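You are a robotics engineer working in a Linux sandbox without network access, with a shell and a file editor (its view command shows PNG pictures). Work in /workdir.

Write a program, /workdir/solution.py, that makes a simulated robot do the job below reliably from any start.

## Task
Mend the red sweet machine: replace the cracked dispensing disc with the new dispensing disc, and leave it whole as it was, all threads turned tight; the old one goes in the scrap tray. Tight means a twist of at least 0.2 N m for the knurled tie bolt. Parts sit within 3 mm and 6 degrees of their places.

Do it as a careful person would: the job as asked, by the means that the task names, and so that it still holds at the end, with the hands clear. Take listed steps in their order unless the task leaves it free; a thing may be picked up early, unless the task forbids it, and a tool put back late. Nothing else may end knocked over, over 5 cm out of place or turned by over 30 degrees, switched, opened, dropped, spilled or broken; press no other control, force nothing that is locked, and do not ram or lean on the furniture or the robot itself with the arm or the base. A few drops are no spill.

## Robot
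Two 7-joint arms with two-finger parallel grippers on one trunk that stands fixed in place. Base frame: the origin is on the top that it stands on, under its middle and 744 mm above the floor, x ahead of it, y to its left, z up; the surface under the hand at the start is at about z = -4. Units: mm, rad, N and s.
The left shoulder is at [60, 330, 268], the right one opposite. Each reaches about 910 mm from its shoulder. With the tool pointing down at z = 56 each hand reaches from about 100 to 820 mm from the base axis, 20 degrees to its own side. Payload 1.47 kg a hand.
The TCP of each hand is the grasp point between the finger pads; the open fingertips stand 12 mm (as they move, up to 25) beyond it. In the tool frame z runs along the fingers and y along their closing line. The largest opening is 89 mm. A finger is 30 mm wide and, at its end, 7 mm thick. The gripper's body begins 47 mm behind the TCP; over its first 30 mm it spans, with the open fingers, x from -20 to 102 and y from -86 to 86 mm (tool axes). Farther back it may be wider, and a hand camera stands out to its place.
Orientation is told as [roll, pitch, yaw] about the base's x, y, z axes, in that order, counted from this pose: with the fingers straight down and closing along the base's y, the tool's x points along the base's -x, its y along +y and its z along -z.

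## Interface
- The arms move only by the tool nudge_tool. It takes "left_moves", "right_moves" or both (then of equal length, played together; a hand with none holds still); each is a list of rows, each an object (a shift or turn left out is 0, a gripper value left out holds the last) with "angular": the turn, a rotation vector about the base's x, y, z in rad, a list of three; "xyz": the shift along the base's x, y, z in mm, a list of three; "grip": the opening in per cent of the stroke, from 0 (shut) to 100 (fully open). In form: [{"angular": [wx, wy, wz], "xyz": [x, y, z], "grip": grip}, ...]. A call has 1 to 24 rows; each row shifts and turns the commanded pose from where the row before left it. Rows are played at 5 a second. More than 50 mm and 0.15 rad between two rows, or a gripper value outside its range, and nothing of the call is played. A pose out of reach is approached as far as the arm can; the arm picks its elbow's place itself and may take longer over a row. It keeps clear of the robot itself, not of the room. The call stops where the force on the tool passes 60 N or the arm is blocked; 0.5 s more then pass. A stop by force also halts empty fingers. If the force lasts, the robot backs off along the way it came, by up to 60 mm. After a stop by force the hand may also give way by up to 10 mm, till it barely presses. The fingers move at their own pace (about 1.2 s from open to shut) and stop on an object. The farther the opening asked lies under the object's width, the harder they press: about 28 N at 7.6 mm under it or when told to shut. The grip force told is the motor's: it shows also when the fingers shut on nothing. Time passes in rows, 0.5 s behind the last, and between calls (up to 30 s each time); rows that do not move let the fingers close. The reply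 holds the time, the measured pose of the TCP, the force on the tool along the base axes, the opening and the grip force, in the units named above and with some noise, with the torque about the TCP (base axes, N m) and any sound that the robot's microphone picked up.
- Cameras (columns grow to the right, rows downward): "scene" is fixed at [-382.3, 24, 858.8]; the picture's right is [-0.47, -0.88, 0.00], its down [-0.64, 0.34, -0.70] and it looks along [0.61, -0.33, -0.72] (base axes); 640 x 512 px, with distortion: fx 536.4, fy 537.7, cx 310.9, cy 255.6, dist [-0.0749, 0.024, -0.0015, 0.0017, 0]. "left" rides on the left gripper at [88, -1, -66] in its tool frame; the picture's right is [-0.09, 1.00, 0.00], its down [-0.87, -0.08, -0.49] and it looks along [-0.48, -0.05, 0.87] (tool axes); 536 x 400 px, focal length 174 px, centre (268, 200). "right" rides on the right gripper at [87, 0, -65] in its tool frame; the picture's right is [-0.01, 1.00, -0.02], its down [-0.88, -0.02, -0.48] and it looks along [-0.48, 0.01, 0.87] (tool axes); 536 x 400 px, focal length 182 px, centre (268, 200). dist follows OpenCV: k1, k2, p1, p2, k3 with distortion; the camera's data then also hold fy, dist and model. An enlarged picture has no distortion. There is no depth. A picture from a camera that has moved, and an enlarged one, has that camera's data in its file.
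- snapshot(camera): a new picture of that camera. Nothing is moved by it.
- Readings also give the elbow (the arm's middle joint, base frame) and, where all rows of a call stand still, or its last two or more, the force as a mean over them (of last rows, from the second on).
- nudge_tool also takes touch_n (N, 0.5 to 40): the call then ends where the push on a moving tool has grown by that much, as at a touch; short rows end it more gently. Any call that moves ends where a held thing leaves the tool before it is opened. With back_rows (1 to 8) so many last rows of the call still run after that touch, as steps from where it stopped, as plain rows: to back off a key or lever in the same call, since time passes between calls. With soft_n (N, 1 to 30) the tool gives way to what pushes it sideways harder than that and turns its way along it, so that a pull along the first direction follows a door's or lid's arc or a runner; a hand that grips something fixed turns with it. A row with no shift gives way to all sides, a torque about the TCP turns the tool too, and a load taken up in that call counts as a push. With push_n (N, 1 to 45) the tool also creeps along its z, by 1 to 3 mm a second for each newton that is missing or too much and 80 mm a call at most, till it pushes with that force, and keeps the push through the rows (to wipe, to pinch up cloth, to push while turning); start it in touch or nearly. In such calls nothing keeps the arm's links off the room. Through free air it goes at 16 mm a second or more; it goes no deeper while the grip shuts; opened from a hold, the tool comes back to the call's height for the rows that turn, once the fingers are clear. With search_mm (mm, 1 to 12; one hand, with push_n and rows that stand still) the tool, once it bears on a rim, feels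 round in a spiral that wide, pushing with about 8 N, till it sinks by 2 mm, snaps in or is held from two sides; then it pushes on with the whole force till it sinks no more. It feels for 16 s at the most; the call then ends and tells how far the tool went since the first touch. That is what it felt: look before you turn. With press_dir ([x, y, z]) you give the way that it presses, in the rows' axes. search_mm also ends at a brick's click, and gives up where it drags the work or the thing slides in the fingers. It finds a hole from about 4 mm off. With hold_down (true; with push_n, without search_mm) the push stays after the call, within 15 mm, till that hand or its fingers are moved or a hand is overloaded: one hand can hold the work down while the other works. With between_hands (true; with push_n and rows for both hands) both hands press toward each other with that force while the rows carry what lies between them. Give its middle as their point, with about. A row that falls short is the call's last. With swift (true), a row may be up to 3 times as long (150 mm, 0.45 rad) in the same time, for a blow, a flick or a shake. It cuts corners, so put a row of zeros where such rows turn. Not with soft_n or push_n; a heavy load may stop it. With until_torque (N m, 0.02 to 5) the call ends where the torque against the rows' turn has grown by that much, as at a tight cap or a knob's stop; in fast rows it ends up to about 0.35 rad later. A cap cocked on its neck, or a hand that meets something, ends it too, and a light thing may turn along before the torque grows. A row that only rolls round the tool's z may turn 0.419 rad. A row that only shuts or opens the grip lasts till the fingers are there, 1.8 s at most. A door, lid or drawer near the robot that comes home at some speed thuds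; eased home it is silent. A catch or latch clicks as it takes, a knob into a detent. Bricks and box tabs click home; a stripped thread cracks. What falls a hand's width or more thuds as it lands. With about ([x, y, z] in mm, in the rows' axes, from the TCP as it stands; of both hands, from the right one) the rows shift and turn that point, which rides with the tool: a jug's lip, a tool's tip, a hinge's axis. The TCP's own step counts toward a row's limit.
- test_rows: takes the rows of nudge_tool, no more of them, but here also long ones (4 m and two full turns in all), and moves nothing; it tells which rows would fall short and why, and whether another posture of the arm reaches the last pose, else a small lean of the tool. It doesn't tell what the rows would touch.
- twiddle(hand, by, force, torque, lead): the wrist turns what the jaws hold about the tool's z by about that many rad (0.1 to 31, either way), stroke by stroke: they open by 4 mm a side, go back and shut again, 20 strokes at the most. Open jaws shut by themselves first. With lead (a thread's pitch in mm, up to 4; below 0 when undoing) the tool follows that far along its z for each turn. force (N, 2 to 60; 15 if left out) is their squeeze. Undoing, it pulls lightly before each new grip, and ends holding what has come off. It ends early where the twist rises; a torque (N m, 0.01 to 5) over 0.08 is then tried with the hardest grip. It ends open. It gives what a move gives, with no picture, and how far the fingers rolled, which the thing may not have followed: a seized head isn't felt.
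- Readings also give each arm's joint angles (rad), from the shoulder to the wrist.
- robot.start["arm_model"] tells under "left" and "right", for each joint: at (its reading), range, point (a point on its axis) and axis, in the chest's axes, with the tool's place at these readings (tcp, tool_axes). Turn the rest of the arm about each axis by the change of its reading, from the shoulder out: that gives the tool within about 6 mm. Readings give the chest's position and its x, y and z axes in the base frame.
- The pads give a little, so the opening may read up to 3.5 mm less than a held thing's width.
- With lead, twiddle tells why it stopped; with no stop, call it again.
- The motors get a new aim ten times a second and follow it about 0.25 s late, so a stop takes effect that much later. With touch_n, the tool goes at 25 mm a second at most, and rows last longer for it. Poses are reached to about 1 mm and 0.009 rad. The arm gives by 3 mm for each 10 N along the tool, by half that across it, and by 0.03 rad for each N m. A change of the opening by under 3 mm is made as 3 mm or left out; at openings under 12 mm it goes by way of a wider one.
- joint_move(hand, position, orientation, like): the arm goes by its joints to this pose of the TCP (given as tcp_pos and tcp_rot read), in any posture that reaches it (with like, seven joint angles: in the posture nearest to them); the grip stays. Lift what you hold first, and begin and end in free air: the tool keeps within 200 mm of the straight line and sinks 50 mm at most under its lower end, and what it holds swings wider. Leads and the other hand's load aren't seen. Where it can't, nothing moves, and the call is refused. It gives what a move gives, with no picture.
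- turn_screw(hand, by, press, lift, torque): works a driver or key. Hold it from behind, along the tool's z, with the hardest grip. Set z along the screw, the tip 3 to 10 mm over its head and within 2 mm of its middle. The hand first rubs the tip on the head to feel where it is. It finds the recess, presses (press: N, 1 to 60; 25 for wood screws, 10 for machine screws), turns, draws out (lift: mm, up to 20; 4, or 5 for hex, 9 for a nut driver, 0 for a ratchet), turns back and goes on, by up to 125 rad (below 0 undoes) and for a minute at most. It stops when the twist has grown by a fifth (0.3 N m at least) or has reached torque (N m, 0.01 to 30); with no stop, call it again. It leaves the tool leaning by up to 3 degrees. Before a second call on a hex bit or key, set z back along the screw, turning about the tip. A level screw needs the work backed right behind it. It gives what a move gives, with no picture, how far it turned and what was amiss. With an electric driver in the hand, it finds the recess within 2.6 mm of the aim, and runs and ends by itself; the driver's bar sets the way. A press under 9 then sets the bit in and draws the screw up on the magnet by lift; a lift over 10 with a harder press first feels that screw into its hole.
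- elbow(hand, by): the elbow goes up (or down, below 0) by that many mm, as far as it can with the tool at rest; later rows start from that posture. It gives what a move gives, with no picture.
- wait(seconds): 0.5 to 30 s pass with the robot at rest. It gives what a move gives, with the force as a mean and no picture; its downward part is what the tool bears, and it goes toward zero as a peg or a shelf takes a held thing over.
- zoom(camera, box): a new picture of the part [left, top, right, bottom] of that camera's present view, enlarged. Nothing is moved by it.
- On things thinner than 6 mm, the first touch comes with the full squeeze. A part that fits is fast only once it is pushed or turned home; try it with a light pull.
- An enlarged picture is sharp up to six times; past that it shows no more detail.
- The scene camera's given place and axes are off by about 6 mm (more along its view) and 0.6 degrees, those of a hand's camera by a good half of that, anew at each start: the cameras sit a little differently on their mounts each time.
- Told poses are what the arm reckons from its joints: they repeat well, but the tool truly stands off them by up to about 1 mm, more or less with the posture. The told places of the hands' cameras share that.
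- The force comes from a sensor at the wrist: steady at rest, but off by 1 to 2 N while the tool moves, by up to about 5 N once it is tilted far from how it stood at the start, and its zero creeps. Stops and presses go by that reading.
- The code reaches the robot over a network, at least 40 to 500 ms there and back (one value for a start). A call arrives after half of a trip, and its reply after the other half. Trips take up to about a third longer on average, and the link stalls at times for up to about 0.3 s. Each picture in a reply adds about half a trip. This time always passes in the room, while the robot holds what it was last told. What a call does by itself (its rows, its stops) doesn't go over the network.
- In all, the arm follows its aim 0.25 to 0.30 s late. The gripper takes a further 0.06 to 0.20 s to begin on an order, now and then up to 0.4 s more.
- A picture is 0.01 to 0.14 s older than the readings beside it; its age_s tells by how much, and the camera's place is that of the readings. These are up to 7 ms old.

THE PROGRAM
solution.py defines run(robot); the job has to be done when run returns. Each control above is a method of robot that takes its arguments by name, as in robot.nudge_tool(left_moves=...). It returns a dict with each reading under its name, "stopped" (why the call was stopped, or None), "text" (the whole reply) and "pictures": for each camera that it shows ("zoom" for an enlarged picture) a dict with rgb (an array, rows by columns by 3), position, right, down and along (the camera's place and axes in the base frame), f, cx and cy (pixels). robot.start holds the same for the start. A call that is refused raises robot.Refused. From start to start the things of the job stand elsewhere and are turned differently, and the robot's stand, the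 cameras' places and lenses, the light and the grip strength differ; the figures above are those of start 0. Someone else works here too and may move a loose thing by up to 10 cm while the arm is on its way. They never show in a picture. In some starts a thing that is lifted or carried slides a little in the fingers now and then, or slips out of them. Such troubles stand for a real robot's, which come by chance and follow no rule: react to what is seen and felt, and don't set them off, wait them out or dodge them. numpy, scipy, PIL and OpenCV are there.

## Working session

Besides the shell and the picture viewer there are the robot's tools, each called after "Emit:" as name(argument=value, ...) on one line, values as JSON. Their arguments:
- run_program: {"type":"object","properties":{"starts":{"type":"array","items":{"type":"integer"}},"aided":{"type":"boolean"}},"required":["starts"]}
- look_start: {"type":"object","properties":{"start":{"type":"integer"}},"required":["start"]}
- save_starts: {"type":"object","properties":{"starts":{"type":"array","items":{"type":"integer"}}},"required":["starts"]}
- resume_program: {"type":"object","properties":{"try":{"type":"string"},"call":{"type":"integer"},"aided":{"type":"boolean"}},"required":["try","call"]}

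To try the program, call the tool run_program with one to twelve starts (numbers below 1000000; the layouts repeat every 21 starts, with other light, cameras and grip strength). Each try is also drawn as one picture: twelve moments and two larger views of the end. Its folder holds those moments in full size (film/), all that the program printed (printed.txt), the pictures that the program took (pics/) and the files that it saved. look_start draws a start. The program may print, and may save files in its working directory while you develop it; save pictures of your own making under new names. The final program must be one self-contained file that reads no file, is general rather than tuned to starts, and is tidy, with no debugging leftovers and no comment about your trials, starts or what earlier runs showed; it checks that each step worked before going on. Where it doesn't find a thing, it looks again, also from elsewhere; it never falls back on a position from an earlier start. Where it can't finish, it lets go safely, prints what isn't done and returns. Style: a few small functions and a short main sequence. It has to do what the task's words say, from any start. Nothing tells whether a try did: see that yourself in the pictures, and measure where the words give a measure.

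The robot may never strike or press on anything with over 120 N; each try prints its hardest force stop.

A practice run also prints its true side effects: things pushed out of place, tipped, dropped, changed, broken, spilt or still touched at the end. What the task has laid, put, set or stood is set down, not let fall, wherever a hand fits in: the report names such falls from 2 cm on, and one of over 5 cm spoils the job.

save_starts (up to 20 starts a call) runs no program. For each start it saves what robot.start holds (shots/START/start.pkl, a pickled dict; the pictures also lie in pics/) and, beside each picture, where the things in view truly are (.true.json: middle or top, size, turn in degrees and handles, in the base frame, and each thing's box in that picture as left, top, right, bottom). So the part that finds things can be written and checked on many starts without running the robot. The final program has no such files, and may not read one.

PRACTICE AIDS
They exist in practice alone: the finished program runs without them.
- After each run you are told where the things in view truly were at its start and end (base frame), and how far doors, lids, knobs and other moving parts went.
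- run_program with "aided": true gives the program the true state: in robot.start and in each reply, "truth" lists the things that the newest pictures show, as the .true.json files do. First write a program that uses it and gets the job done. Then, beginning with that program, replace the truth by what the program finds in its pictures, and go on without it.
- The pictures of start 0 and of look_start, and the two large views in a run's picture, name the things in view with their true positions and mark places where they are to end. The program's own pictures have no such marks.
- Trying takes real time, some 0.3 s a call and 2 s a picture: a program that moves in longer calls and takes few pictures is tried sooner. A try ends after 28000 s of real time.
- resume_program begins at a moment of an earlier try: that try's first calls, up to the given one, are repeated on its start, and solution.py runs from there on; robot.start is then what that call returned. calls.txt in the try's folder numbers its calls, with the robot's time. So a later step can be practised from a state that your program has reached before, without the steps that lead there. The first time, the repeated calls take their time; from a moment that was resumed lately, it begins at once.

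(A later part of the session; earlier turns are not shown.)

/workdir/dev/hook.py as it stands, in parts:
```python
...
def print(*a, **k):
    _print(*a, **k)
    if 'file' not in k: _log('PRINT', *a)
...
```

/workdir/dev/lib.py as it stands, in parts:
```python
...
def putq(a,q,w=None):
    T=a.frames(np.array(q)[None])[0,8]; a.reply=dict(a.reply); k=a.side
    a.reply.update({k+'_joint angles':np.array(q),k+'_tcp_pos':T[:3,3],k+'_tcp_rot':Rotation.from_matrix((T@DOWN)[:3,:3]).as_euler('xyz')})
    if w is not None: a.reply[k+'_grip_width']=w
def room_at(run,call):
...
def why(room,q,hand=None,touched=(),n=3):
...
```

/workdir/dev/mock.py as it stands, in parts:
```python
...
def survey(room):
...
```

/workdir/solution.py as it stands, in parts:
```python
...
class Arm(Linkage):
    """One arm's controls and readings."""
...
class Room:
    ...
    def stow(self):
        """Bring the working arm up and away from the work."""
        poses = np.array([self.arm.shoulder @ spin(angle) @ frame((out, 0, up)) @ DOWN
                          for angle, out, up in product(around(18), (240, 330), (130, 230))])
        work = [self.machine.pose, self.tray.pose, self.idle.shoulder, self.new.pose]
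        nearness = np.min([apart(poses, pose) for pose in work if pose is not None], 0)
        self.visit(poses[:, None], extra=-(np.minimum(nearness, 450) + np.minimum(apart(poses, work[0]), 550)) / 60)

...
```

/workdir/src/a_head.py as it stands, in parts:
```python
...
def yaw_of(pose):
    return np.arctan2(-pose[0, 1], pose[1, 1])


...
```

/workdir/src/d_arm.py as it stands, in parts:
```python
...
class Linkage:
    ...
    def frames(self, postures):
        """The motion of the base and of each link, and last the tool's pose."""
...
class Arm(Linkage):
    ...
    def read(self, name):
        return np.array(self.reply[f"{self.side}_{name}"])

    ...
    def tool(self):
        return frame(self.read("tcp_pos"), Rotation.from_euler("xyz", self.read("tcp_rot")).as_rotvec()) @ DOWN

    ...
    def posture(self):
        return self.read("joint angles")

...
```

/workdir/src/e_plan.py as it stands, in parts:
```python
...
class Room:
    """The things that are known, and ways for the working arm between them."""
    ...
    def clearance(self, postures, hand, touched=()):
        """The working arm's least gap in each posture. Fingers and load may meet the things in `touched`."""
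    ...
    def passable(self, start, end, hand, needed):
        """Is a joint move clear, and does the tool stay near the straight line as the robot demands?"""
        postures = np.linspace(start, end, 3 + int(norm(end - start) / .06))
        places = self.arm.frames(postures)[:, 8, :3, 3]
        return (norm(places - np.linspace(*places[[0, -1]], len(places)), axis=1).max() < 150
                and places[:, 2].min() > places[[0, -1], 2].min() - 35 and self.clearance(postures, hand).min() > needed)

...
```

```bash
cd /workdir; cat dev/hook.py dev/mock.py dev/lib.py dev/util.py dev/limit.py dev/build.sh dev/both.sh dev/sq.sh dev/mkresume.py dev/ed.py; ls runs | tail -30
```

```text
# ==== development logging
import time as _time, pickle as _pickle, traceback as _tb
np.set_printoptions(suppress=True, precision=2, linewidth=220)
_L = open("log.txt", "w"); _T = {}; _S = dict(n=0, t=0, pic=0); _STATES = {}; _HELD = {}
_N = {"tie bolt": "knurled tie bolt", "lid": "sweet machine lid", "globe": "sweet machine globe", "collar": "globe collar", "brush plate": "brush plate",
      "cracked disc": "cracked dispensing disc", "new disc": "new dispensing disc", "machine": "sweet machine lid", "scrap tray": "scrap tray"}
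def _log(*a): print(f"{_S['n']:3d} {_S['t']:6.1f}", *a, file=_L, flush=True)
class _Robot:
    def __init__(s, r): s.r = r; s.start = r.start; s.Refused = r.Refused
    def __getattr__(s, name):
        def f(**k):
            try: r = getattr(s.r, name)(**k)
            except s.Refused as e:
                _log("  REFUSED", name, np.array(k.get("like", 0)), np.array(k.get("position", 0)), str(e)[:300]); raise
            _S['n'] += 1; _S['t'] = r.get('t', _S['t'])
            for t in r.get('truth', []): _T[t['name']] = t
            if name not in ('zoom', 'snapshot'):
                side = k.get('hand') or ('left' if 'left_moves' in k else 'right'); rows = k.get(side + '_moves', [])
                g = lambda x: np.array(r[side + '_' + x])
                what = f"{len(rows)}r {sum(np.array(x.get('xyz', [0, 0, 0.])) for x in rows).round(1)} {sum(x.get('angular', [0, 0, 0.])[2] for x in rows):.2f}" if rows else g('joint angles')
                _log("   .", name[:5], side[0], what, {a: b for a, b in k.items() if a.endswith(('_n', 'torque', '_mm'))} or '', '>', g('tcp_pos'), 'F', g('force'), 'T', g('wrist_torque'), 'w', g('grip_width'), r['stopped'] or '', r.get('heard') or '')
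                if 'like' in k: _log('   . dev', round(abs(g('joint angles') - k['like']).max(), 2), g('joint angles') - k['like'], g('tcp_pos') - k['position'])
                if 'search_mm' in k: _log('   . TEXT', [l for l in r['text'].split('\n') if not l.startswith(('left_', 'right_', 'chest', 't:'))])
            return r
        return f
def _err(thing):
    t = _T.get(_N.get(thing.name))
    if not t or thing.pose is None: return ''
    if thing.name == 'machine': return f"err {thing.pose[:3, 3] - [*t['centre'][:2], _T.get('sweet machine body', t)['foot_top_z'][0]]} size {_T.get('knurled tie bolt', t)['size'][2] / 139.2:.3f}"
    z = [b[0][2, 3] + s * b[1][2] for b in thing.blocks for s in (-1, 1)]
    c = moved(np.array([0, 0, (min(z) + max(z)) / 2 * thing.size]), thing.pose)
    return f"err {c - np.array(t.get('centre') or t['top'])} true yaw {t.get('yaw')} tilt {t.get('tilt')} z {t.get('foot_top_z')}"
def _wrap(name):
    g = globals()[name]
    def f(room, *a, **k):
        th = a[0] if a and isinstance(a[0], Thing) else None
        if name in ('take_off', 'fit', 'scrap', 'unscrew', 'tighten', 'note_turn'):
            _log('=====', name, th.name if th else '')
            _STATES[_S['n']] = dict(side=room.arm.side, fix={x.side: x.camera_fix for x in (room.arm, room.idle)}, things={t.name: {q: getattr(t, q, None) for q in ('pose', 'size', 'yaw')} for t in room.things})
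            _STATES[_S['n']] = _pickle.loads(_pickle.dumps(_STATES[_S['n']])); _pickle.dump(_STATES, open('states.pkl', 'wb'))
        before = None if th is None or th.pose is None else th.pose.copy(); held = room.load.held.copy() if name == 'measure_held' else None
        c = _time.process_time(); r = g(room, *a, **k); c = _time.process_time() - c
        if name in ('measure', 'calibrate', 'find_on_table', 'find_again') and th.pose is not None:
            _log(name, th.name, r, f"score {_S.get('score', 0):.2f}", th.pose[:3, 3], f"yaw {np.degrees(yaw_of(th.pose)):.1f} size {th.size:.3f}", '' if before is None else f"moved {th.pose[:3, 3] - before[:3, 3]}", _err(th), f"cpu {c:.1f}")
        elif name == 'find_on_table': _log(name, th.name, 'NONE', _S.get('score'))
        if name == 'calibrate': _log('camera', room.arm.camera_fix[:3, 3], np.degrees(Rotation.from_matrix(room.arm.camera_fix[:3, :3]).as_rotvec()))
        if name == 'measure_held':
            d = inv(held) @ r @ held; p = room.load; keep = p.pose; p.pose = room.tool @ p.held; R = p.pose[:3, :3]
            _log('held', p.name, None, R @ d[:3, 3], np.degrees(Rotation.from_matrix(r[:3, :3]).as_rotvec())[1:2], _err(p)); p.pose = keep
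            _HELD[_S['n']] = dict(name=p.name, tool=room.tool, held=held, size=p.size, w=float(room.read('grip_width')), truth=_T.get(_N[p.name]), fix=room.camera_fix); _pickle.dump(_HELD, open('held.pkl', 'wb'))
        return r
    globals()[name] = f
_search = search
def search(*a, **k):
    r = _search(*a, **k); _S['score'] = r[1]; return r
for _n in ('take_off', 'fit', 'scrap', 'unscrew', 'tighten', 'note_turn', 'measure', 'calibrate', 'find_on_table', 'find_again', 'measure_held'): _wrap(_n)
_print = print
def print(*a, **k):
    _print(*a, **k)
    if 'file' not in k: _log('PRINT', *a)
_run = run
def run(robot):
    try: _run(_Robot(robot))
    except Exception: print(_tb.format_exc())
    for n, t in _T.items():
        if n in _N.values() or 'body' in n: _log('end', n, t.get('centre'), t.get('yaw'), t.get('tilt'), t.get('foot_top_z'))
    _print('calls', _S['n'], 't', _S['t'], 'cpu', round(_time.process_time()))
"""kinematic dry run of the plan on the surveyed layouts"""
exec(open('/workdir/dev/lib.py').read())
import pickle,os,traceback
cv2.setNumThreads(1)
class Fake:
    class Refused(Exception): pass
    def __init__(s,start): s.start=start
def setq(a,q):
    T=a.frames(q[None])[0,8]; a.reply=dict(a.reply); k=a.side
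    a.reply.update({k+'_joint angles':q,k+'_tcp_pos':T[:3,3],k+'_tcp_rot':Rotation.from_matrix((T@DOWN)[:3,:3]).as_euler('xyz')})
ST={}
def jump(a,q): ST['jumps']+=1; ST['path']+=abs(q-a.posture).max(); setq(a,q)
def nudge(a,shift,turn=(0,0,0),pace=40,swing=.14,opening=None,**st):
    if opening: a.reply[a.side+'_grip_width']=opening
    hit=st.get('touch_n') and a.load is not None
    if hit and abs(shift[2]+26)<1e-6: shift=-14*UP
    T=a.tool; q=a.posture[None]
    for k in np.linspace(0,1,3+int(norm(turn)*4)):
        P=frame(turn=np.multiply(turn,k))@T; P[:3,3]=T[:3,3]+np.multiply(shift,k); q,ok=a.steer(q,P,4)
    if not ok[0] or (q<a.low).any() or (q>a.high).any(): ST['log']+=' !LIMIT'
    setq(a,q[0]); return bool(hit or 'until_torque' in st)
def grip(a,w):
    a.load=None; a.reply[a.side+'_grip_width']=w or ST['part'].width*ST['part'].size
Arm.jump,Arm.nudge,Arm.grip=jump,nudge,grip
Arm.look=lambda *a:ST['V'][0]
def locate(view,edges,reach,twist): assert len(edges)>20; return np.eye(4),1
def refine(model,spread,slacks,shown=None): model(spread*0); ST['log']+=' cal'*bool(shown); return spread*0
_pick=pick
def pick(room,part,grasp,*a):
    ST['part']=part; ST['log']+=' %s:%s%d'%(room.arm.side[0].upper(),part.name.split()[0][:3],round(np.degrees(np.arcsin(grasp[2,0])))); _pick(room,part,grasp,*a)
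_rk=reach_knob
def reach_knob(*a):
    ST['part']=a[0].bolt; r=_rk(*a); ST['log']+=' knob%.1f'%r; return r
_survey=survey
def look_around(room):
    for c in util.survey(ST['s'])[0]:
        if c['cam']=='scene': continue
        v=View(c); l=c['read']; k=c['cam']; T=frame(l[k+'_tcp_pos'],Rotation.from_euler('xyz',l[k+'_tcp_rot']).as_rotvec())@DOWN
        f=hand_balls(89)[:IN_SIGHT]; v.hide(moved(f[:,:3],T),f[:,3]); room.views.append(v)
    ST['V']=room.views
def survey(room):
    f=f"/tmp/W{ST['s']}.pkl"
    if os.path.exists(f):
        look_around(room)
        for t in room.things: t.pose,t.size=pickle.load(open(f,'rb'))[t.name]
    else:
        v=Room.visit; Room.visit=lambda *a,**k:None
        try: _survey(room)
        finally: Room.visit=v
        pickle.dump({t.name:(t.pose,t.size) for t in room.things},open(f,'wb'))
    T={**util.truth(ST['s']),**util.survey(ST['s'])[1]}
    for t,n in((room.machine,'sweet machine lid'),(room.new,'new dispensing disc'),(room.tray,'gum scrap'),(room.leaflet,'leaflet'),(room.stand,'bolt stand')):
        if t.pose is None: ST['log']+=' NO-'+t.name
        elif n in T and norm(t.pose[:2,3]-(T[n].get('centre') or T[n]['top'])[:2])>14: ST['log']+=' BAD-'+t.name
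_route=Room.route
def route(self,goal,*a):
    try: return _route(self,goal,*a)
    except Trouble:
        ends=np.array([self.arm.posture,goal]); P=np.linspace(*ends,15); ST['log']+=' NOROUTE'
        print(ST['s'],ST['log'],'ends',ends,self.clearance(P,self.arm.hand),self.arm.frames(P)[:,8,:3,3].T,self.idle.tool[:3,3],sep='\n',file=open('/tmp/noroute.txt','a'))
        raise
Room.route=route
if __name__=='__main__':
  for s in map(int,sys.argv[1:]):
    ST.update(s=s,jumps=0,path=0,log=''); t=time.time(); room=Room(Fake(util.survey(s)[2][0]))
    try: mend(room)
    except Trouble as e: ST['log']+=' FAIL '+str(e)
    print(s,ST['log'],'| jumps',ST['jumps'],'rad',round(ST['path']),'cpu',round(time.time()-t),flush=True)
import sys,glob,time; sys.path.insert(0,'/workdir/dev')
import util
from PIL import Image
for f in sorted(glob.glob('/workdir/src/*.py')): exec(compile(open(f).read(),f,'exec'))
np.set_printoptions(suppress=True,precision=2,linewidth=220)
def sviews(s):
    V,T,L=util.survey(s); T={**util.truth(s),**T}
    return [View(c) for c in V if c['cam']!='scene'],T,L
def gpose(g): return frame(g[:3],g[3]*UP)@np.diag([g[4]]*3+[1])
def overlay(v,Es,k=1):
    im=cv2.resize((255*(v.rgb/255.)**.75).astype(np.uint8),None,fx=k,fy=k,interpolation=cv2.INTER_CUBIC)
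    for E,col in zip(Es,[(0,255,0),(0,255,255),(255,0,255),(255,255,0),(0,0,255),(255,255,255)]*3):
        p,_,s=v.trace(E)
        for u,w in p[s]: cv2.circle(im,(int((u+.5)*k),int((w+.5)*k)),1,col,-1)
    return im
def sheet(ims,cols,out='/tmp/m.png',scale=1):
    h=max(i.shape[0] for i in ims); w=max(i.shape[1] for i in ims)
    ims=[np.pad(i,((0,h-i.shape[0]),(0,w-i.shape[1]),(0,0))) for i in ims]
    ims=ims+[ims[0]*0]*(-len(ims)%cols)
    m=np.vstack([np.hstack(ims[i:i+cols]) for i in range(0,len(ims),cols)])
    Image.fromarray(cv2.resize(m,None,fx=scale,fy=scale,interpolation=cv2.INTER_AREA)).save(out)
import fit0
def zv(n):
    r,k=n.split('/'); return View(fit0.corr(util.load(f'/workdir/runs/{r}_start10/pics/{k}_zoom.png'),np.load('/workdir/dev/cal10.npy')))
import json,os,pickle
def rpics(run,kind='zoom'):
    d=glob.glob(f'/workdir/runs/{run}')[0]; return sorted(glob.glob(f'{d}/pics/*_{kind}.png'),key=lambda p:int(os.path.basename(p).split('_')[0]))
def rv(p): return View(util.load(p))
def bycall(run):
    """call number -> picture path"""
    d=glob.glob(f'/workdir/runs/{run}')[0]; L=[l.split() for l in open(d+'/calls.txt')]
    return dict(zip([int(l[0]) for l in L if l[3]=='zoom'],rpics(run)))
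import re
def events(run):
    """measure/held events of a logged run: dicts with call, name, view (calibrated), true centre, yaw"""
    d=glob.glob(f'/workdir/runs/{run}')[0]; P=bycall(run); S=pickle.load(open(d+'/states.pkl','rb')); out=[]; side=None
    last=S[max(S)]; st=util.load(d+'/pics/000_left.png')
    for l in open(d+'/log.txt'):
        w=l.split()
        if len(w)>4 and w[2]=='.' and w[3] not in('dev','TEXT'): side={'l':'left','r':'right'}[w[4]]; width=float(re.search(r' w (\S+)',l).group(1))
        m=re.match(r' *(\d+) +\S+ (measure|held) (.*?) (True|False|None|[\d.]+) ',l)
        if not m or int(m.group(1)) not in P: continue
        A=[np.array(a.replace(',',' ').split(),float) for a in re.findall(r'\[([^\]]*)\]',l)]
        v=rv(P[int(m.group(1))]); v.raw=v.pose.copy(); fx=last['fix'][side]
        if fx is not None: v.pose=v.pose@fx
        e=dict(call=int(m.group(1)),kind=m.group(2),name=m.group(3),view=v,A=A,line=l,size=last['things']['machine']['size'],side=side,width=width,run=run)
        t=re.search(r'true yaw (\S+) tilt (\S+)',l)
        if t: e['tyaw']=np.radians(float(t.group(1))); e['tilt']=float(t.group(2))
        if e['kind']=='measure':
            e['pos']=A[0]; e['yaw']=np.radians(float(re.search(r' yaw (\S+)',l).group(1)))
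            if t: e['true']=A[0]-A[2]
        out.append(e)
    return out
PARTS={p.name:p for p in machine_parts()}
class FakeR:
    class Refused(Exception): pass
    def __init__(s,start): s.start=start
def putq(a,q,w=None):
    T=a.frames(np.array(q)[None])[0,8]; a.reply=dict(a.reply); k=a.side
    a.reply.update({k+'_joint angles':np.array(q),k+'_tcp_pos':T[:3,3],k+'_tcp_rot':Rotation.from_matrix((T@DOWN)[:3,:3]).as_euler('xyz')})
    if w is not None: a.reply[k+'_grip_width']=w
def room_at(run,call):
    d=glob.glob(f'/workdir/runs/{run}')[0]; S=pickle.load(open(d+'/states.pkl','rb')); st=S[max([k for k in S if k<=call] or [min(S)])]
    room=Room(FakeR(util.start(int(d.split('start')[-1])%21)))
    if room.arm.side!=st['side']: room.arm,room.idle=room.idle,room.arm
    for t in room.things:
        for k,v in st['things'][t.name].items(): setattr(t,k,v)
    for a in room.arm,room.idle: a.camera_fix=st['fix'][a.side]
    for l in open(d+'/log.txt'):
        w=l.split()
        if len(w)>4 and w[3]=='joint' and int(w[0])<=call: putq(room.arm if w[4]==room.arm.side[0] else room.idle,np.array(re.search(r'\[([^\]]*)\]',l).group(1).split(),float),float(re.search(r' w (\S+)',l).group(1)))
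    return room
def why(room,q,hand=None,touched=(),n=3):
    hand=room.arm.hand if hand is None else hand; c,r=room.arm.balls(np.array(q)[None],hand); out=[]; N=len(ARM_BALLS)
    links=np.r_[room.arm.links,np.full(len(hand),8)]; tips=(links==8)&~np.isin(np.arange(len(links))-N,range(FINGERS,HAND))
    for t in room.things:
        if t.pose is None or t is room.arm.load: continue
        g=t.distance(c[0])-r; g[links<=1]=999
        if t in touched: g[tips]=999
        out.append((round(float(g.min())),t.name,int(g.argmin())))
    o,ro=room.idle.balls(room.idle.posture[None],room.idle.hand); g=separations(c,r,o,ro)[0].min(1)-20; out.append((round(float(g.min())),'idle',int(g.argmin())))
    g=separations(c,r,c[:,:N],r[:N])[0]; g[~(links[:,None]-room.arm.links>2)]=999; out.append((round(float(g.min())),'own',tuple(map(int,np.unravel_index(g.argmin(),g.shape)))))
    g=(np.minimum(q-room.arm.low,room.arm.high-q)-.12)*200; out.append((round(g.min()),'limit',int(g.argmin())+1))
    return sorted(out,key=lambda x:x[0])[:n]
import numpy as np, json, pickle, cv2
from PIL import Image
def load(path):
    c=json.load(open(path.replace('.png','.json')))
    c={k:(np.array(v,float) if isinstance(v,list) else v) for k,v in c.items()}
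    c['rgb']=np.array(Image.open(path).convert('RGB')); return c
def proj(c,P):
    v=np.asarray(P,float)-c['position']; z=v@c['along']; z=np.where(z>1,z,np.nan)
    x=v@c['right']/z; y=v@c['down']/z
    if 'dist' in c:
        k1,k2,p1,p2,k3=c['dist']; r=x*x+y*y; g=1+k1*r+k2*r*r+k3*r**3
        x,y=x*g+2*p1*x*y+p2*(r+2*x*x), y*g+p1*(r+2*y*y)+2*p2*x*y
        x=np.where(r<1.5,x,np.nan)
    return np.stack([c['cx']+c['f']*x,c['cy']+c.get('fy',c['f'])*y],-1)
def ray(c,u,v):
    return c['along']+(u-c['cx'])/c['f']*c['right']+(v-c['cy'])/c.get('fy',c['f'])*c['down']
def onplane(c,u,v,z):
    d=ray(c,u,v); return c['position']+d*(z-c['position'][2])/d[2]
def ortho(c,ctr,half,z,res):
    g=np.arange(-half,half,res)
    X,Y=np.meshgrid(ctr[0]+g,ctr[1]-g)
    uv=np.nan_to_num(proj(c,np.stack([X,Y,np.full_like(X,z)],-1)),nan=-99).astype(np.float32)
    return cv2.remap(c['rgb'],uv[...,0],uv[...,1],cv2.INTER_LINEAR)
def truth(s):
    T={}
    import glob
    for d in glob.glob('/workdir/shots/*'):
        if int(d.split('/')[-1])%21==s%21:
            for c in ['scene','left','right']:
                for t in json.load(open(f'{d}/pics/000_{c}.true.json'))['things']: T.setdefault(t['name'],t)
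    return T
def start(s): return pickle.load(open(f'/workdir/shots/{s}/start.pkl','rb'))
import glob
def survey(s):
    L=pickle.load(open(glob.glob(f'/workdir/runs/01[34]_start{s}/survey.pkl')[0],'rb'))
    V=[];T={}
    for l in L:
        for k,c in l['pictures'].items():
            c={a:(np.array(v,float) if isinstance(v,list) else v) for a,v in c.items()}; c['cam']=k; c['read']=l; V.append(c)
        for t in l.get('truth',[]): T.setdefault(t['name'],t)
    return V,T,L
_attempt = attempt_move; _C = dict(n=0)
def attempt_move(*a):
    _C['n'] += 1
    if _S['n'] > 520 or _C['n'] > 19: raise RuntimeError('budget')
    return _attempt(*a)
cd /workdir; cat src/*.py > solution.py; [ "$1" = clean ] || cat dev/hook.py "$@" >> solution.py; python3 -m py_compile solution.py && wc -l solution.py
export OMP_NUM_THREADS=1 OPENBLAS_NUM_THREADS=1
f=$1; shift; printf '%s\n' "$@" | xargs -P2 -n1 python3 $f 2>&1 | sort -n -s -k1,1 | cut -c1-330
sq () 
{ 
    sed "s/size [0-9.]*//; s/cpu.*//; s/stopped in row/ST/; s/(.*hand): the force on the tool changed by as much.*//; s/  */ /g; s/{'touch_n'/{t/"
}
"""mkresume.py run call > file: code that rebuilds the room for a resumed run"""
import sys,glob,pickle,base64
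d=glob.glob(f'/workdir/runs/{sys.argv[1]}')[0]; S=pickle.load(open(d+'/states.pkl','rb')); st=S[max(k for k in S if k<=int(sys.argv[2]))]
print(f'''
def _room(robot):
    import base64
    st = _pickle.loads(base64.b64decode({base64.b64encode(pickle.dumps(st))!r}))
    start = dict(robot.start); start.update(robot.r.wait(seconds=.5)); start["pictures"] = {{s: robot.snapshot(camera=s)["pictures"][s] for s in SIDES}}
    start.setdefault("arm_model", {pickle.load(open('/workdir/shots/0/start.pkl','rb'))['arm_model']!r}); robot.start = start
    room = Room(robot)
    if room.arm.side != st['side']: room.arm, room.idle = room.idle, room.arm
    for t in room.things:
        for k, v in st['things'][t.name].items(): setattr(t, k, v)
    for a in room.arm, room.idle: a.camera_fix = st['fix'][a.side]
    return room
''')
import glob
def sub(a,b,n=1):
    hits=[f for f in sorted(glob.glob('/workdir/src/*.py')) if a in open(f).read()]
    c=sum(open(f).read().count(a) for f in hits); assert c==n or (n==0 and c),(c,a)
    for f in hits: s=open(f).read(); open(f,'w').write(s.replace(a,b))
def func(name,new):
    import re
    for f in sorted(glob.glob('/workdir/src/*.py')):
        s=open(f).read(); m=re.search(r'^( *)def '+name+r'\(.*?\n(?=\n+(?:\1)?[^ \n]|\n*\Z)',s,re.S|re.M)
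        if m: open(f,'w').write(s[:m.start()]+(new.strip('\n')+'\n'+s[m.end():] if new else s[m.end():].lstrip('\n'))); return
    raise KeyError(name)
014_start56
014_start57
014_start58
014_start59
014_start60
014_start61
014_start62
015_start0
015_start1
015_start10
015_start2
015_start3
015_start5
016_start0
016_start1
016_start10
016_start2
016_start3
016_start5
016_start6
016_start9
017_start0
017_start1
017_start10
017_start2
017_start3
017_start5
017_start6
017_start9
018_start0
```

View /workdir/start0/pics/000_scene.png

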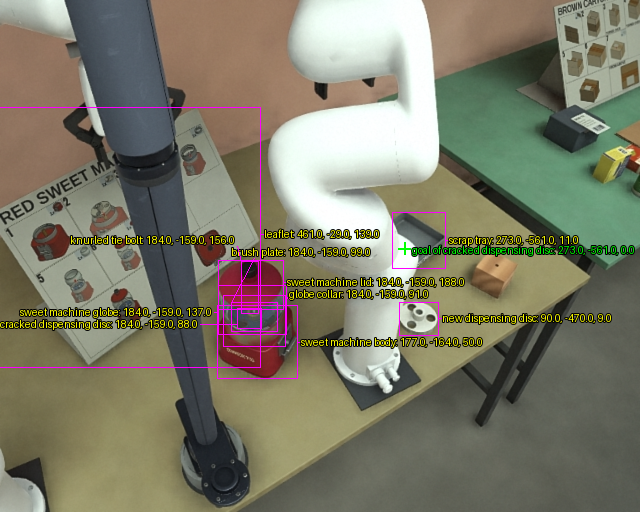

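```bash
cd /workdir; source dev/sq.sh; grep -n -B6 -A8 REFUSED runs/017_start9/log.txt | sq | cut -c1-220 | head -50; echo; tail -32 runs/017_start2/log.txt | sq | cut -c1-220; head -5 runs/017_start9/calls.txt | cut -c1-300; grep -n joint_move runs/017_start2/calls.txt | tail -4 | cut -c1-400
```

```text
72- 77 169.1 . nudge l 4r [ 0.4 0.6 -120.3] -0.04 > [460. 68.8 269. ] F [ 0. -0.2 0.2] T [ 0.04 0.01 -0.01] w 42.4 
73- 78 171.1 . nudge l 6r [ 0. 0.7 -21.5] 0.00 {t: 4} > [460.5 69.9 247.8] F [-0.1 -0.5 0. ] T [ 0.04 -0.01 0.01] w 42.4 
74- 79 172.6 . nudge l 1r [0. 0. 0.] 0.00 > [460.5 69.9 248.1] F [-0.4 -0.8 0.3] T [ 0.05 0.05 -0.03] w 29.6 
75- 80 172.6 held tie bolt None [ 2.83 -4.52 -0.82] [2.07] err [-1.92 0.42 0.96] true yaw -162.0 tilt 0 z [101.0, 243.0]
76- 81 176.0 . nudge l 11r [ 0. 0. 141.7] 0.00 > [460.3 69.2 389.8] F [ 0. -0.7 -0.6] T [ 0.04 -0.02 0.02] w 29.6 
77- 82 178.1 . joint l [ 0.84 -0.58 -0.74 2.33 0.35 0.63 2.13] > [530.6 250.2 376.8] F [-0.2 -0.3 -0.5] T [ 0.02 -0.03 0.02] w 29.6 
78: 82 178.1 REFUSED joint_move it found no way there; nothing moved
79: 82 178.1 REFUSED joint_move it found no way there; nothing moved
80: 82 178.1 REFUSED joint_move it found no way there; nothing moved
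81: 82 178.1 REFUSED joint_move it found no way there; nothing moved
82- 83 184.1 . joint l [ 0.87 -0.43 -1.1 2.47 -0.13 0.36 -0.5 ] > [546.7 411.6 232.3] F [-0.1 -0.1 -1.1] T [-0.02 -0.07 -0.01] w 29.6 
83- 84 185.7 . joint l [ 1.26 -0.56 -1.34 2.59 -0.22 0.3 -0.74] > [514.7 289.2 167.9] F [-0.2 0.1 -0.7] T [-0.02 -0.03 -0.01] w 29.6 
84- 85 185.7 held tie bolt None [-0.01 0.55 -6.3 ] [2.85] err [-1.45 0.12 -0.19] true yaw 44.0 tilt 85 z [123.0, 170.0]
85- 86 188.1 . nudge l 5r [ -0.4 -0.1 -126.8] 0.00 > [514.2 289.4 40.8] F [ 0.3 -0.5 -0.9] T [0.02 0.02 0. ] w 29.6 
86- 87 190.4 . nudge l 9r [ 0. 0. -26.] 0.00 {t: 3} > [514.7 289.5 25.6] F [ 0. -0.2 0.2] T [ 0. -0.02 -0.02] w 29.6 ST 8 
87- 88 191.7 . nudge l 1r [0. 0. 0.] 0.00 > [514.1 290. 25.7] F [ 0.2 0.2 -0.1] T [-0.03 0.02 -0.04] w 42.4 
88- 89 193.3 . nudge l 4r [ 0. 0. 115.] 0.00 > [514.1 289.9 140.5] F [ 0.3 0.1 -0.2] T [-0.03 0.03 -0.04] w 42.4 
89- 90 193.3 measure tie bolt True score 0.44 [528.5 275.63 9.95] yaw 134.8 moved [ 0.84 -1.16 0. ] err [-1.2 -0.96 0.78] true yaw 44.0 tilt 84 z [-20.0, 27.0] 

313 565.0 . TEXT ["right joints allow a turn about the tool's z of: [0.873, -6.283]"]
314 566.2 . nudge r 1r [0. 0. 0.] 0.00 > [ 416. -201.9 253.2] F [0.3 0.8 0.4] T [-0.14 0.05 0.02] w 42.4 
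315 570.0 . nudge r 15r [0. 0. 0.] 5.80 > [ 416.3 -201.5 253.2] F [0.2 1.1 0.2] T [-0.18 0.03 0.04] w 42.8 
316 570.9 . nudge r 1r [0. 0.3 1.1] -0.00 > [ 416.1 -201.7 254.6] F [0.1 1.1 0.8] T [-0.18 0.03 0.02] w 42.4 
317 572.4 . nudge r 1r [0. 0. 0.] 0.00 > [ 416.3 -201.5 254.5] F [0.9 0.5 0.2] T [-0.17 0.03 0.03] w 30.0 
318 578.0 . nudge r 24r [0. 0. 0.] -2.84 {'push_n': 3, 'until_torque': 0.3} > [ 418.4 -201.3 254.1] F [7.2 0.4 1.8] T [0.09 0.02 0.03] w 30.0 
318 578.0 . TEXT ["right joints allow a turn about the tool's z of: [3.84, -3.316]"]
319 583.5 . nudge r 24r [0. 0. 0.] -2.84 {'push_n': 3, 'until_torque': 0.3} > [ 416.4 -202.1 253.6] F [-0.1 -2. 3.5] T [-0.2 0.02 0.04] w 30.0 
319 583.5 . TEXT ["right joints allow a turn about the tool's z of: [1.047, -6.109]"]
320 584.4 . nudge r 1r [0. 0. 0.] -0.12 {'push_n': 3, 'until_torque': 0.3} > [ 416.3 -202. 253.5] F [ 0.2 -1.5 3.3] T [-0.21 0.01 0.05] w 30.0 
320 584.4 . TEXT ["right joints allow a turn about the tool's z of: [0.873, -6.283]"]
321 585.7 . nudge r 1r [0. 0. 0.] 0.00 > [ 415.8 -201.2 253. ] F [0.5 1.1 0.3] T [-0.18 0.08 0.01] w 42.8 
322 589.5 . nudge r 15r [0. 0. 0.] 5.80 > [ 415.8 -201.5 252.9] F [0.3 0.9 0.3] T [-0.15 0.05 0.02] w 42.4 
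323 590.3 . nudge r 1r [0.5 0.3 0.5] -0.00 > [ 415.9 -201.4 253.2] F [0. 1.1 0.6] T [-0.18 -0.01 0.02] w 42.8 
324 591.8 . nudge r 1r [0. 0. 0.] 0.00 > [ 416.3 -201.5 253.2] F [-1.4 -1.5 1.1] T [-0.17 0.02 -0.01] w 30.0 
325 594.2 . nudge r 24r [0. 0. 0.] -2.84 {'push_n': 3, 'until_torque': 0.3} > [ 416.8 -200.8 252.9] F [0.7 1.4 1.6] T [-0.22 0.09 -0.18] w 30.0 ST 7 (right hand): the torque grew by the amount asked; the commanded pose i
325 594.2 . TEXT ["right joints allow a turn about the tool's z of: [6.109, -1.222]", 'ST 7 (right hand): the torque grew by the amount asked; the commanded pose is now the measured one']
326 595.5 . nudge r 1r [0. 0. 0.] 0.00 > [ 416.8 -200.9 252.8] F [0.3 0.9 0.9] T [-0.16 0.05 0.02] w 42.8 
327 596.8 . nudge r 3r [ 0. 0. 100.] 0.00 > [ 416.5 -201.4 353.2] F [0.3 1. 0.5] T [-0.17 0.04 0.01] w 42.8 
328 599.8 . joint r [ 0.52 -0.04 0.94 1.61 -0.5 2.02 -2.67] > [215.8 3.2 415.1] F [0.1 1.1 0.4] T [-0.12 0.05 -0.07] w 42.8 
329 601.9 . joint r [ 1.58 -0.36 0.12 1.49 -0.3 2.09 -3.05] > [ 90.9 -50.1 537.4] F [0.3 1.1 0.4] T [-0.16 0.05 -0.04] w 42.8 
330 605.0 . joint r [ 1.42 0.31 1.43 1.98 -0.14 2.65 -2.22] > [ -77.6 -220.9 380.5] F [0.5 0.9 0.3] T [-0.02 0.04 -0.12] w 42.8 stopped (right hand): the arm was blocked; the commanded pose is now the measured one 
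330 605.0 PRINT The job is not finished: stopped (right hand): the arm was blocked; the commanded pose is now the measured one.
330 605.0 end sweet machine body [420.0, -193.0, 55.0] 167.0 0 [-3.0, 114.0]
330 605.0 end new dispensing disc [418.0, -202.0, 97.0] 167.0 0 [83.0, 112.0]
330 605.0 end brush plate [418.0, -202.0, 110.0] 166.0 1 [95.0, 124.0]
330 605.0 end globe collar [417.0, -201.0, 100.0] 169.0 0 [83.0, 117.0]
330 605.0 end sweet machine globe [418.0, -202.0, 151.0] 164.0 0 [108.0, 194.0]
330 605.0 end sweet machine lid [417.0, -201.0, 206.0] 166.0 0 [187.0, 226.0]
330 605.0 end knurled tie bolt [418.0, -202.0, 171.0] 112.0 0 [99.0, 242.0]
330 605.0 end cracked dispensing disc [94.0, 154.0, 16.0] -152.0 0 [1.0, 30.0]
330 605.0 end scrap tray [95.0, 154.0, 12.0] 113.0 0 [-3.0, 28.0]
1 0.2 s snapshot
2 3.0 s joint_move
3 3.3 s snapshot
4 6.2 s joint_move
5 6.4 s snapshot
286:286 498.7 s joint_move
328:328 599.8 s joint_move
329:329 601.9 s joint_move
330:330 605.0 s joint_move
```

```bash
cd /workdir; cat > /tmp/a.py <<'E'
exec(open('/workdir/dev/lib.py').read())
room=room_at('017_start2',327); a=room.arm
print(a.side,a.posture,a.tool[:3,3], why(room,a.posture), room.idle.posture, room.idle.tool[:3,3])
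for t in room.things: print(t.name, None if t.pose is None else (t.pose[:3,3], round(np.degrees(yaw_of(t.pose)))))
q=a.posture.copy()
for d in (-.8,.8): 
    q2=q.copy(); q2[6]+=d; print(why(room,q2))
P=[q,[0.52,-0.04,0.94,1.61,-0.5,2.02,-2.67],[1.58,-0.36,0.12,1.49,-0.3,2.09,-3.05],[1.42,0.31,1.43,1.98,-0.14,2.65,-2.22]]
for p in P: print(np.array(p), why(room,np.array(p)), a.frames(np.array([p]))[0,8,:3,2])
E
python3 /tmp/a.py; grep -n "TEXT" runs/017_start2/log.txt | cut -c1-120 | tail -22; source dev/sq.sh; sed -n '/^286/,/^292/p' runs/017_start2/log.txt | sq | cut -c1-200
```

```text
right [ 0.34 -0.33  0.01  2.    0.    1.47 -2.7 ] [ 416.37 -199.56  358.79] [(37, 'own', (48, 23)), (39, 'wall', 15), (47, 'limit', 7)] [ 2.43 -0.68  0.66  1.97  0.4   1.73  2.69] [-249.6   442.36  398.62]
table (array([ 258.72, -197.47,   -2.63]), 128)
wall (array([ 258.72, -197.47,   -5.  ]), 128)
leaflet (array([ 311.86, -520.1 ,   -5.29]), 129)
scrap tray (array([ 94.76, 153.01,  -2.63]), 112)
bolt stand (array([213.2 , 343.29, -10.88]), 85)
machine (array([ 418.06, -202.  ,   -2.63]), 0)
robot (array([0., 0., 0.]), 0)
tie bolt (array([ 416.66, -200.54,  231.81]), -51)
lid (array([ 417.92, -201.83,  186.69]), 0)
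globe (array([ 416.59, -201.08,  107.97]), 0)
collar (array([ 417.77, -203.27,   82.37]), 165)
brush plate (array([ 418.07, -202.12,   97.78]), 166)
cracked disc (array([ 94.12, 153.78,   0.6 ]), 88)
new disc (array([ 418.35, -202.03,   82.39]), 48)
[(-113, 'limit', 7), (37, 'own', (48, 23)), (39, 'wall', 15)]
[(37, 'own', (48, 23)), (39, 'wall', 15), (86, 'tie bolt', 29)]
[ 0.34 -0.33  0.01  2.    0.    1.47 -2.7 ] [(37, 'own', (48, 23)), (39, 'wall', 15), (47, 'limit', 7)] [ 0. -0. -1.]
[ 0.52 -0.04  0.94  1.61 -0.5   2.02 -2.67] [(37, 'own', (48, 23)), (53, 'limit', 7), (98, 'wall', 10)] [ 0.4  -0.49 -0.77]
[ 1.58 -0.36  0.12  1.49 -0.3   2.09 -3.05] [(-23, 'limit', 7), (24, 'wall', 9), (37, 'own', (48, 23))] [ 0.31 -0.06 -0.95]
[ 1.42  0.31  1.43  1.98 -0.14  2.65 -2.22] [(-98, 'wall', 25), (14, 'own', (34, 9)), (63, 'robot', 17)] [ 0.97 -0.24 -0.05]
304:291  508.5    . TEXT ["right joints allow a turn about the tool's z of: [0.873, -6.283]"]
310:296  520.9    . TEXT ["right joints allow a turn about the tool's z of: [0.873, -6.283]"]
316:301  533.3    . TEXT ["right joints allow a turn about the tool's z of: [0.873, -6.283]"]
322:306  545.3    . TEXT ["right joints allow a turn about the tool's z of: [0.873, -6.283]"]
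328:311  558.6    . TEXT ["right joints allow a turn about the tool's z of: [3.84, -3.316]"]
330:312  564.1    . TEXT ["right joints allow a turn about the tool's z of: [1.047, -6.109]"]
332:313  565.0    . TEXT ["right joints allow a turn about the tool's z of: [0.873, -6.283]"]
338:318  578.0    . TEXT ["right joints allow a turn about the tool's z of: [3.84, -3.316]"]
340:319  583.5    . TEXT ["right joints allow a turn about the tool's z of: [1.047, -6.109]"]
342:320  584.4    . TEXT ["right joints allow a turn about the tool's z of: [0.873, -6.283]"]
348:325  594.2    . TEXT ["right joints allow a turn about the tool's z of: [6.109, -1.222]", 'stopped in row 7 (right h
286 498.7 . joint r [ 0.34 -0.33 0.01 2. 0. 1.47 -2.7 ] > [ 416.7 -200.9 359.1] F [0.2 1.2 0.6] T [-0.2 0.03 0.01] w 42.8 
287 498.7 measure lid True score 0.50 [ 416.98 -201.17 186.75] yaw -0.0 moved [-0.94 0.66 0.05] err [-0.02 -0.17 0.83] true yaw 166.0 tilt 0 z [187.0, 226.0] 
288 500.3 . nudge r 2r [ 0.3 -0.3 -77.9] -0.00 > [ 416.8 -200.7 281.2] F [-0.7 1.6 0.9] T [-0.26 -0.08 0.01] w 42.8 
289 502.2 . nudge r 6r [ 0.2 -0.5 -22. ] -0.00 {t: 4} > [ 416.3 -201.2 258.9] F [0.1 0.6 0.3] T [-0.11 0.01 0.03] w 42.8 
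290 503.7 . nudge r 1r [0. 0. 0.] 0.00 > [ 416.2 -201.5 259.2] F [-0.2 -1. 0.8] T [-0.12 0.01 0.02] w 30.0 
291 508.5 . nudge r 20r [0. 0. 0.] -5.80 {'push_n': 3, 'until_torque': 0.3} > [ 416.6 -201.9 258.4] F [-2.2 -1.3 3.8] T [-0.11 0.02 0.04] w 30.0 
291 508.5 . TEXT ["right joints allow a turn about the tool's z of: [0.873, -6.283]"]
292 510.2 . nudge r 1r [0. 0. 0.] 0.00 > [ 416.6 -202. 258.4] F [0. 0.9 0.4] T [-0.15 0. 0.03] w 42.4 
```

```bash
cd /workdir; cat > /tmp/a.py <<'E'
exec(open('/workdir/dev/lib.py').read())
for seed in range(5):
    rng=np.random.default_rng(seed)
    room=room_at('017_start2',327); a=room.arm
    q=a.posture.copy(); q[6]+=.83; putq(a,q)
    def jump(a,q): print('  ',q,a.frames(q[None])[0,8,:3,3],why(room,q)); putq(a,q)
    Arm.jump=jump
    print(seed); room.stow()
E
python3 /tmp/a.py; ls runs/017_start2 runs/017_start2/film; diff <(cat src/*.py) runs/017_start2/solution.py 2>/dev/null | head -60
```

```text
0
   [ 0.77 -0.32  0.06  1.74  0.29  1.76 -0.48] [239.71 -22.45 450.08] [(37, 'own', (48, 23)), (42, 'wall', 12), (104, 'leaflet', 10)]
   [ 1.88 -0.64  0.27  1.76  0.18  2.    2.86] [-124.05 -175.53  498.  ] [(14, 'limit', 7), (15, 'wall', 9), (37, 'own', (48, 23))]
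1
   [ 0.19  0.18  0.75  1.84 -0.35  1.87 -1.9 ] [ 333.77 -108.43  254.14] [(37, 'own', (48, 23)), (58, 'globe', 28), (59, 'lid', 29)]
   [ 0.14  0.8   2.13  1.73 -0.78  2.62 -2.07] [177.84 -65.04 414.  ] [(31, 'own', (47, 21)), (52, 'leaflet', 10), (73, 'limit', 6)]
   [ 0.49  0.93  2.64  1.7  -0.52  2.24 -2.26] [ -60.2  -121.95  498.  ] [(37, 'own', (48, 23)), (59, 'limit', 3), (67, 'leaflet', 10)]
2
   [ 0.28  0.21  1.73  1.23 -0.53  2.11 -2.72] [ 67.81  68.13 505.33] [(37, 'own', (48, 23)), (43, 'limit', 7), (82, 'robot', 24)]
   [ 0.24  0.56  2.71  0.72 -0.67  2.17 -2.64] [ 27.13 -59.1  739.6 ] [(37, 'own', (48, 23)), (44, 'limit', 3), (70, 'leaflet', 10)]
   [ 0.23  0.45  2.55  1.57 -0.26  1.94 -2.85] [-192.99 -117.68  498.  ] [(17, 'limit', 7), (22, 'wall', 42), (37, 'own', (48, 23))]
3
   [ 1.82 -0.54  0.08  2.12 -0.25  2.09  1.43] [  57.63 -142.22  379.59] [(14, 'robot', 25), (17, 'wall', 9), (37, 'own', (48, 23))]
   [ 1.95 -0.8   0.26  2.17  0.19  1.75  2.87] [-124.05 -175.53  398.  ] [(13, 'limit', 7), (15, 'wall', 9), (37, 'own', (48, 23))]
4
   [ 0.22  0.4   1.71  1.47 -1.09  2.68 -2.33] [240.57 -56.03 498.34] [(29, 'own', (47, 21)), (62, 'limit', 6), (78, 'leaflet', 10)]
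   [ 0.91  0.96  2.51  1.27 -0.74  2.63 -2.43] [-23.08 -51.09 521.28] [(25, 'own', (50, 20)), (31, 'robot', 44), (72, 'limit', 6)]
   [ 0.54  0.56  2.43  1.55 -0.39  2.   -2.7 ] [-192.99 -117.68  498.  ] [(22, 'wall', 42), (37, 'robot', 23), (37, 'own', (48, 23))]
runs/017_start2:
calls.txt
film
film.png
held.pkl
log.txt
pics
printed.txt
solution.py
states.pkl

runs/017_start2/film:
00_0s.png
01_47s.png
02_77s.png
03_104s.png
04_129s.png
05_163s.png
06_207s.png
07_260s.png
08_323s.png
09_405s.png
10_502s.png
11_605s.png
1113a1114,1186
> 
> 
> # ==== development logging
> import time as _time, pickle as _pickle, traceback as _tb
> np.set_printoptions(suppress=True, precision=2, linewidth=220)
> _L = open("log.txt", "w"); _T = {}; _S = dict(n=0, t=0, pic=0); _STATES = {}; _HELD = {}
> _N = {"tie bolt": "knurled tie bolt", "lid": "sweet machine lid", "globe": "sweet machine globe", "collar": "globe collar", "brush plate": "brush plate",
>       "cracked disc": "cracked dispensing disc", "new disc": "new dispensing disc", "machine": "sweet machine lid", "scrap tray": "scrap tray"}
> def _log(*a): print(f"{_S['n']:3d} {_S['t']:6.1f}", *a, file=_L, flush=True)
> class _Robot:
>     def __init__(s, r): s.r = r; s.start = r.start; s.Refused = r.Refused
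>     def __getattr__(s, name):
>         def f(**k):
>             try: r = getattr(s.r, name)(**k)
>             except s.Refused as e:
>                 _log("  REFUSED", name, str(e)[:300]); raise
>             _S['n'] += 1; _S['t'] = r.get('t', _S['t'])
>             for t in r.get('truth', []): _T[t['name']] = t
>             if name not in ('zoom', 'snapshot'):
>                 side = k.get('hand') or ('left' if 'left_moves' in k else 'right'); rows = k.get(side + '_moves', [])
>                 g = lambda x: np.array(r[side + '_' + x])
>                 what = f"{len(rows)}r {sum(np.array(x.get('xyz', [0, 0, 0.])) for x in rows).round(1)} {sum(x.get('angular', [0, 0, 0.])[2] for x in rows):.2f}" if rows else g('joint angles')
>                 _log("   .", name[:5], side[0], what, {a: b for a, b in k.items() if a.endswith(('_n', 'torque', '_mm'))} or '', '>', g('tcp_pos'), 'F', g('force'), 'T', g('wrist_torque'), 'w', g('grip_width'), r['stopped'] or '', r.get('heard') or '')
>                 if 'until_torque' in k: _log('   . TEXT', [l for l in r['text'].split('\n') if not l.startswith(('left_', 'right_', 'chest', 't:'))])
>             return r
>         return f
> def _err(thing):
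>     t = _T.get(_N.get(thing.name))
>     if not t or thing.pose is None: return ''
>     if thing.name == 'machine': return f"err {thing.pose[:3, 3] - [*t['centre'][:2], _T.get('sweet machine body', t)['foot_top_z'][0]]} size {_T.get('knurled tie bolt', t)['size'][2] / 139.2:.3f}"
>     z = [b[0][2, 3] + s * b[1][2] for b in thing.blocks for s in (-1, 1)]
>     c = moved(np.array([0, 0, (min(z) + max(z)) / 2 * thing.size]), thing.pose)
>     return f"err {c - np.array(t.get('centre') or t['top'])} true yaw {t.get('yaw')} tilt {t.get('tilt')} z {t.get('foot_top_z')}"
> def _wrap(name):
>     g = globals()[name]
>     def f(room, *a, **k):
>         th = a[0] if a and isinstance(a[0], Thing) else None
>         if name in ('take_off', 'fit', 'scrap', 'unscrew', 'tighten', 'note_turn'):
>             _log('=====', name, th.name if th else '')
>             _STATES[_S['n']] = dict(side=room.arm.side, fix={x.side: x.camera_fix for x in (room.arm, room.idle)}, things={t.name: {q: getattr(t, q, None) for q in ('pose', 'size', 'yaw')} for t in room.things})
>             _STATES[_S['n']] = _pickle.loads(_pickle.dumps(_STATES[_S['n']])); _pickle.dump(_STATES, open('states.pkl', 'wb'))
>         before = None if th is None or th.pose is None else th.pose.copy(); held = room.load.held.copy() if name == 'measure_held' else None
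>         c = _time.process_time(); r = g(room, *a, **k); c = _time.process_time() - c
>         if name in ('measure', 'calibrate', 'find_on_table', 'find_again') and th.pose is not None:
>             _log(name, th.name, r, f"score {_S.get('score', 0):.2f}", th.pose[:3, 3], f"yaw {np.degrees(yaw_of(th.pose)):.1f} size {th.size:.3f}", '' if before is None else f"moved {th.pose[:3, 3] - before[:3, 3]}", _err(th), f"cpu {c:.1f}")
>         elif name == 'find_on_table': _log(name, th.name, 'NONE', _S.get('score'))
>         if name == 'calibrate': _log('camera', room.arm.camera_fix[:3, 3], np.degrees(Rotation.from_matrix(room.arm.camera_fix[:3, :3]).as_rotvec()))
>         if name == 'measure_held':
>             d = inv(held) @ r @ held; p = room.load; keep = p.pose; p.pose = room.tool @ p.held; R = p.pose[:3, :3]
>             _log('held', p.name, None, R @ d[:3, 3], np.degrees(Rotation.from_matrix(r[:3, :3]).as_rotvec())[1:2], _err(p)); p.pose = keep
>             _HELD[_S['n']] = dict(name=p.name, tool=room.tool, held=held, size=p.size, w=float(room.read('grip_width')), truth=_T.get(_N[p.name]), fix=room.camera_fix); _pickle.dump(_HELD, open('held.pkl', 'wb'))
>         return r
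>     globals()[name] = f
> _search = search
> def search(*a, **k):
>     r = _search(*a, **k); _S['score'] = r[1]; return r
> for _n in ('take_off', 'fit', 'scrap', 'unscrew', 'tighten', 'note_turn', 'measure', 'calibrate', 'find_on_table', 'find_again', 'measure_held'): _wrap(_n)
> _print = print
> def print(*a, **k):
```

```bash
cd /workdir; cat > /tmp/r.py <<'E'
def _run(robot):
    room = Room(robot); survey(room); D = []
    for n in range(200):
        if n % 50 == 0: room.arm, room.idle = room.idle, room.arm
        arm = room.arm
        for _ in range(3000):
            nat = rng.normal((0, 0, 0, 2, 0, 1.3, 0), (1, .5, .7, .4, .7, .5, 1.5))
            f = rng.uniform(0, 1)
            q = arm.posture * (1 - f) + f * nat + rng.normal(0, rng.choice([.1, .4, .7]), 7)
            need = min(10, room.clearance(arm.posture[None], arm.hand)[0] - 2)
            if room.clearance(q[None], arm.hand)[0] > 10 and room.passable(arm.posture, q, arm.hand, need): break
        else: break
        d = dict(side=arm.side, start=arm.posture, goal=q, idle=room.idle.posture, t=arm.reply['t'])
        try: arm.jump(q); d['end'] = 'ok'
        except Refusal as e: d['end'] = str(e)
        except Trouble as e: d['end'] = str(e)
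        d.update(reached=arm.posture, t=arm.reply['t'] - d['t'], text=[l for l in arm.reply['text'].split('\n') if not l.startswith(('left_', 'right_', 'chest', 't:'))]); D.append(d)
    _pickle.dump((D, {t.name: (t.pose, t.size) for t in room.things}), open('jumps.pkl', 'wb'))
E
bash dev/build.sh /tmp/r.py
```

```text
1200 solution.py
```

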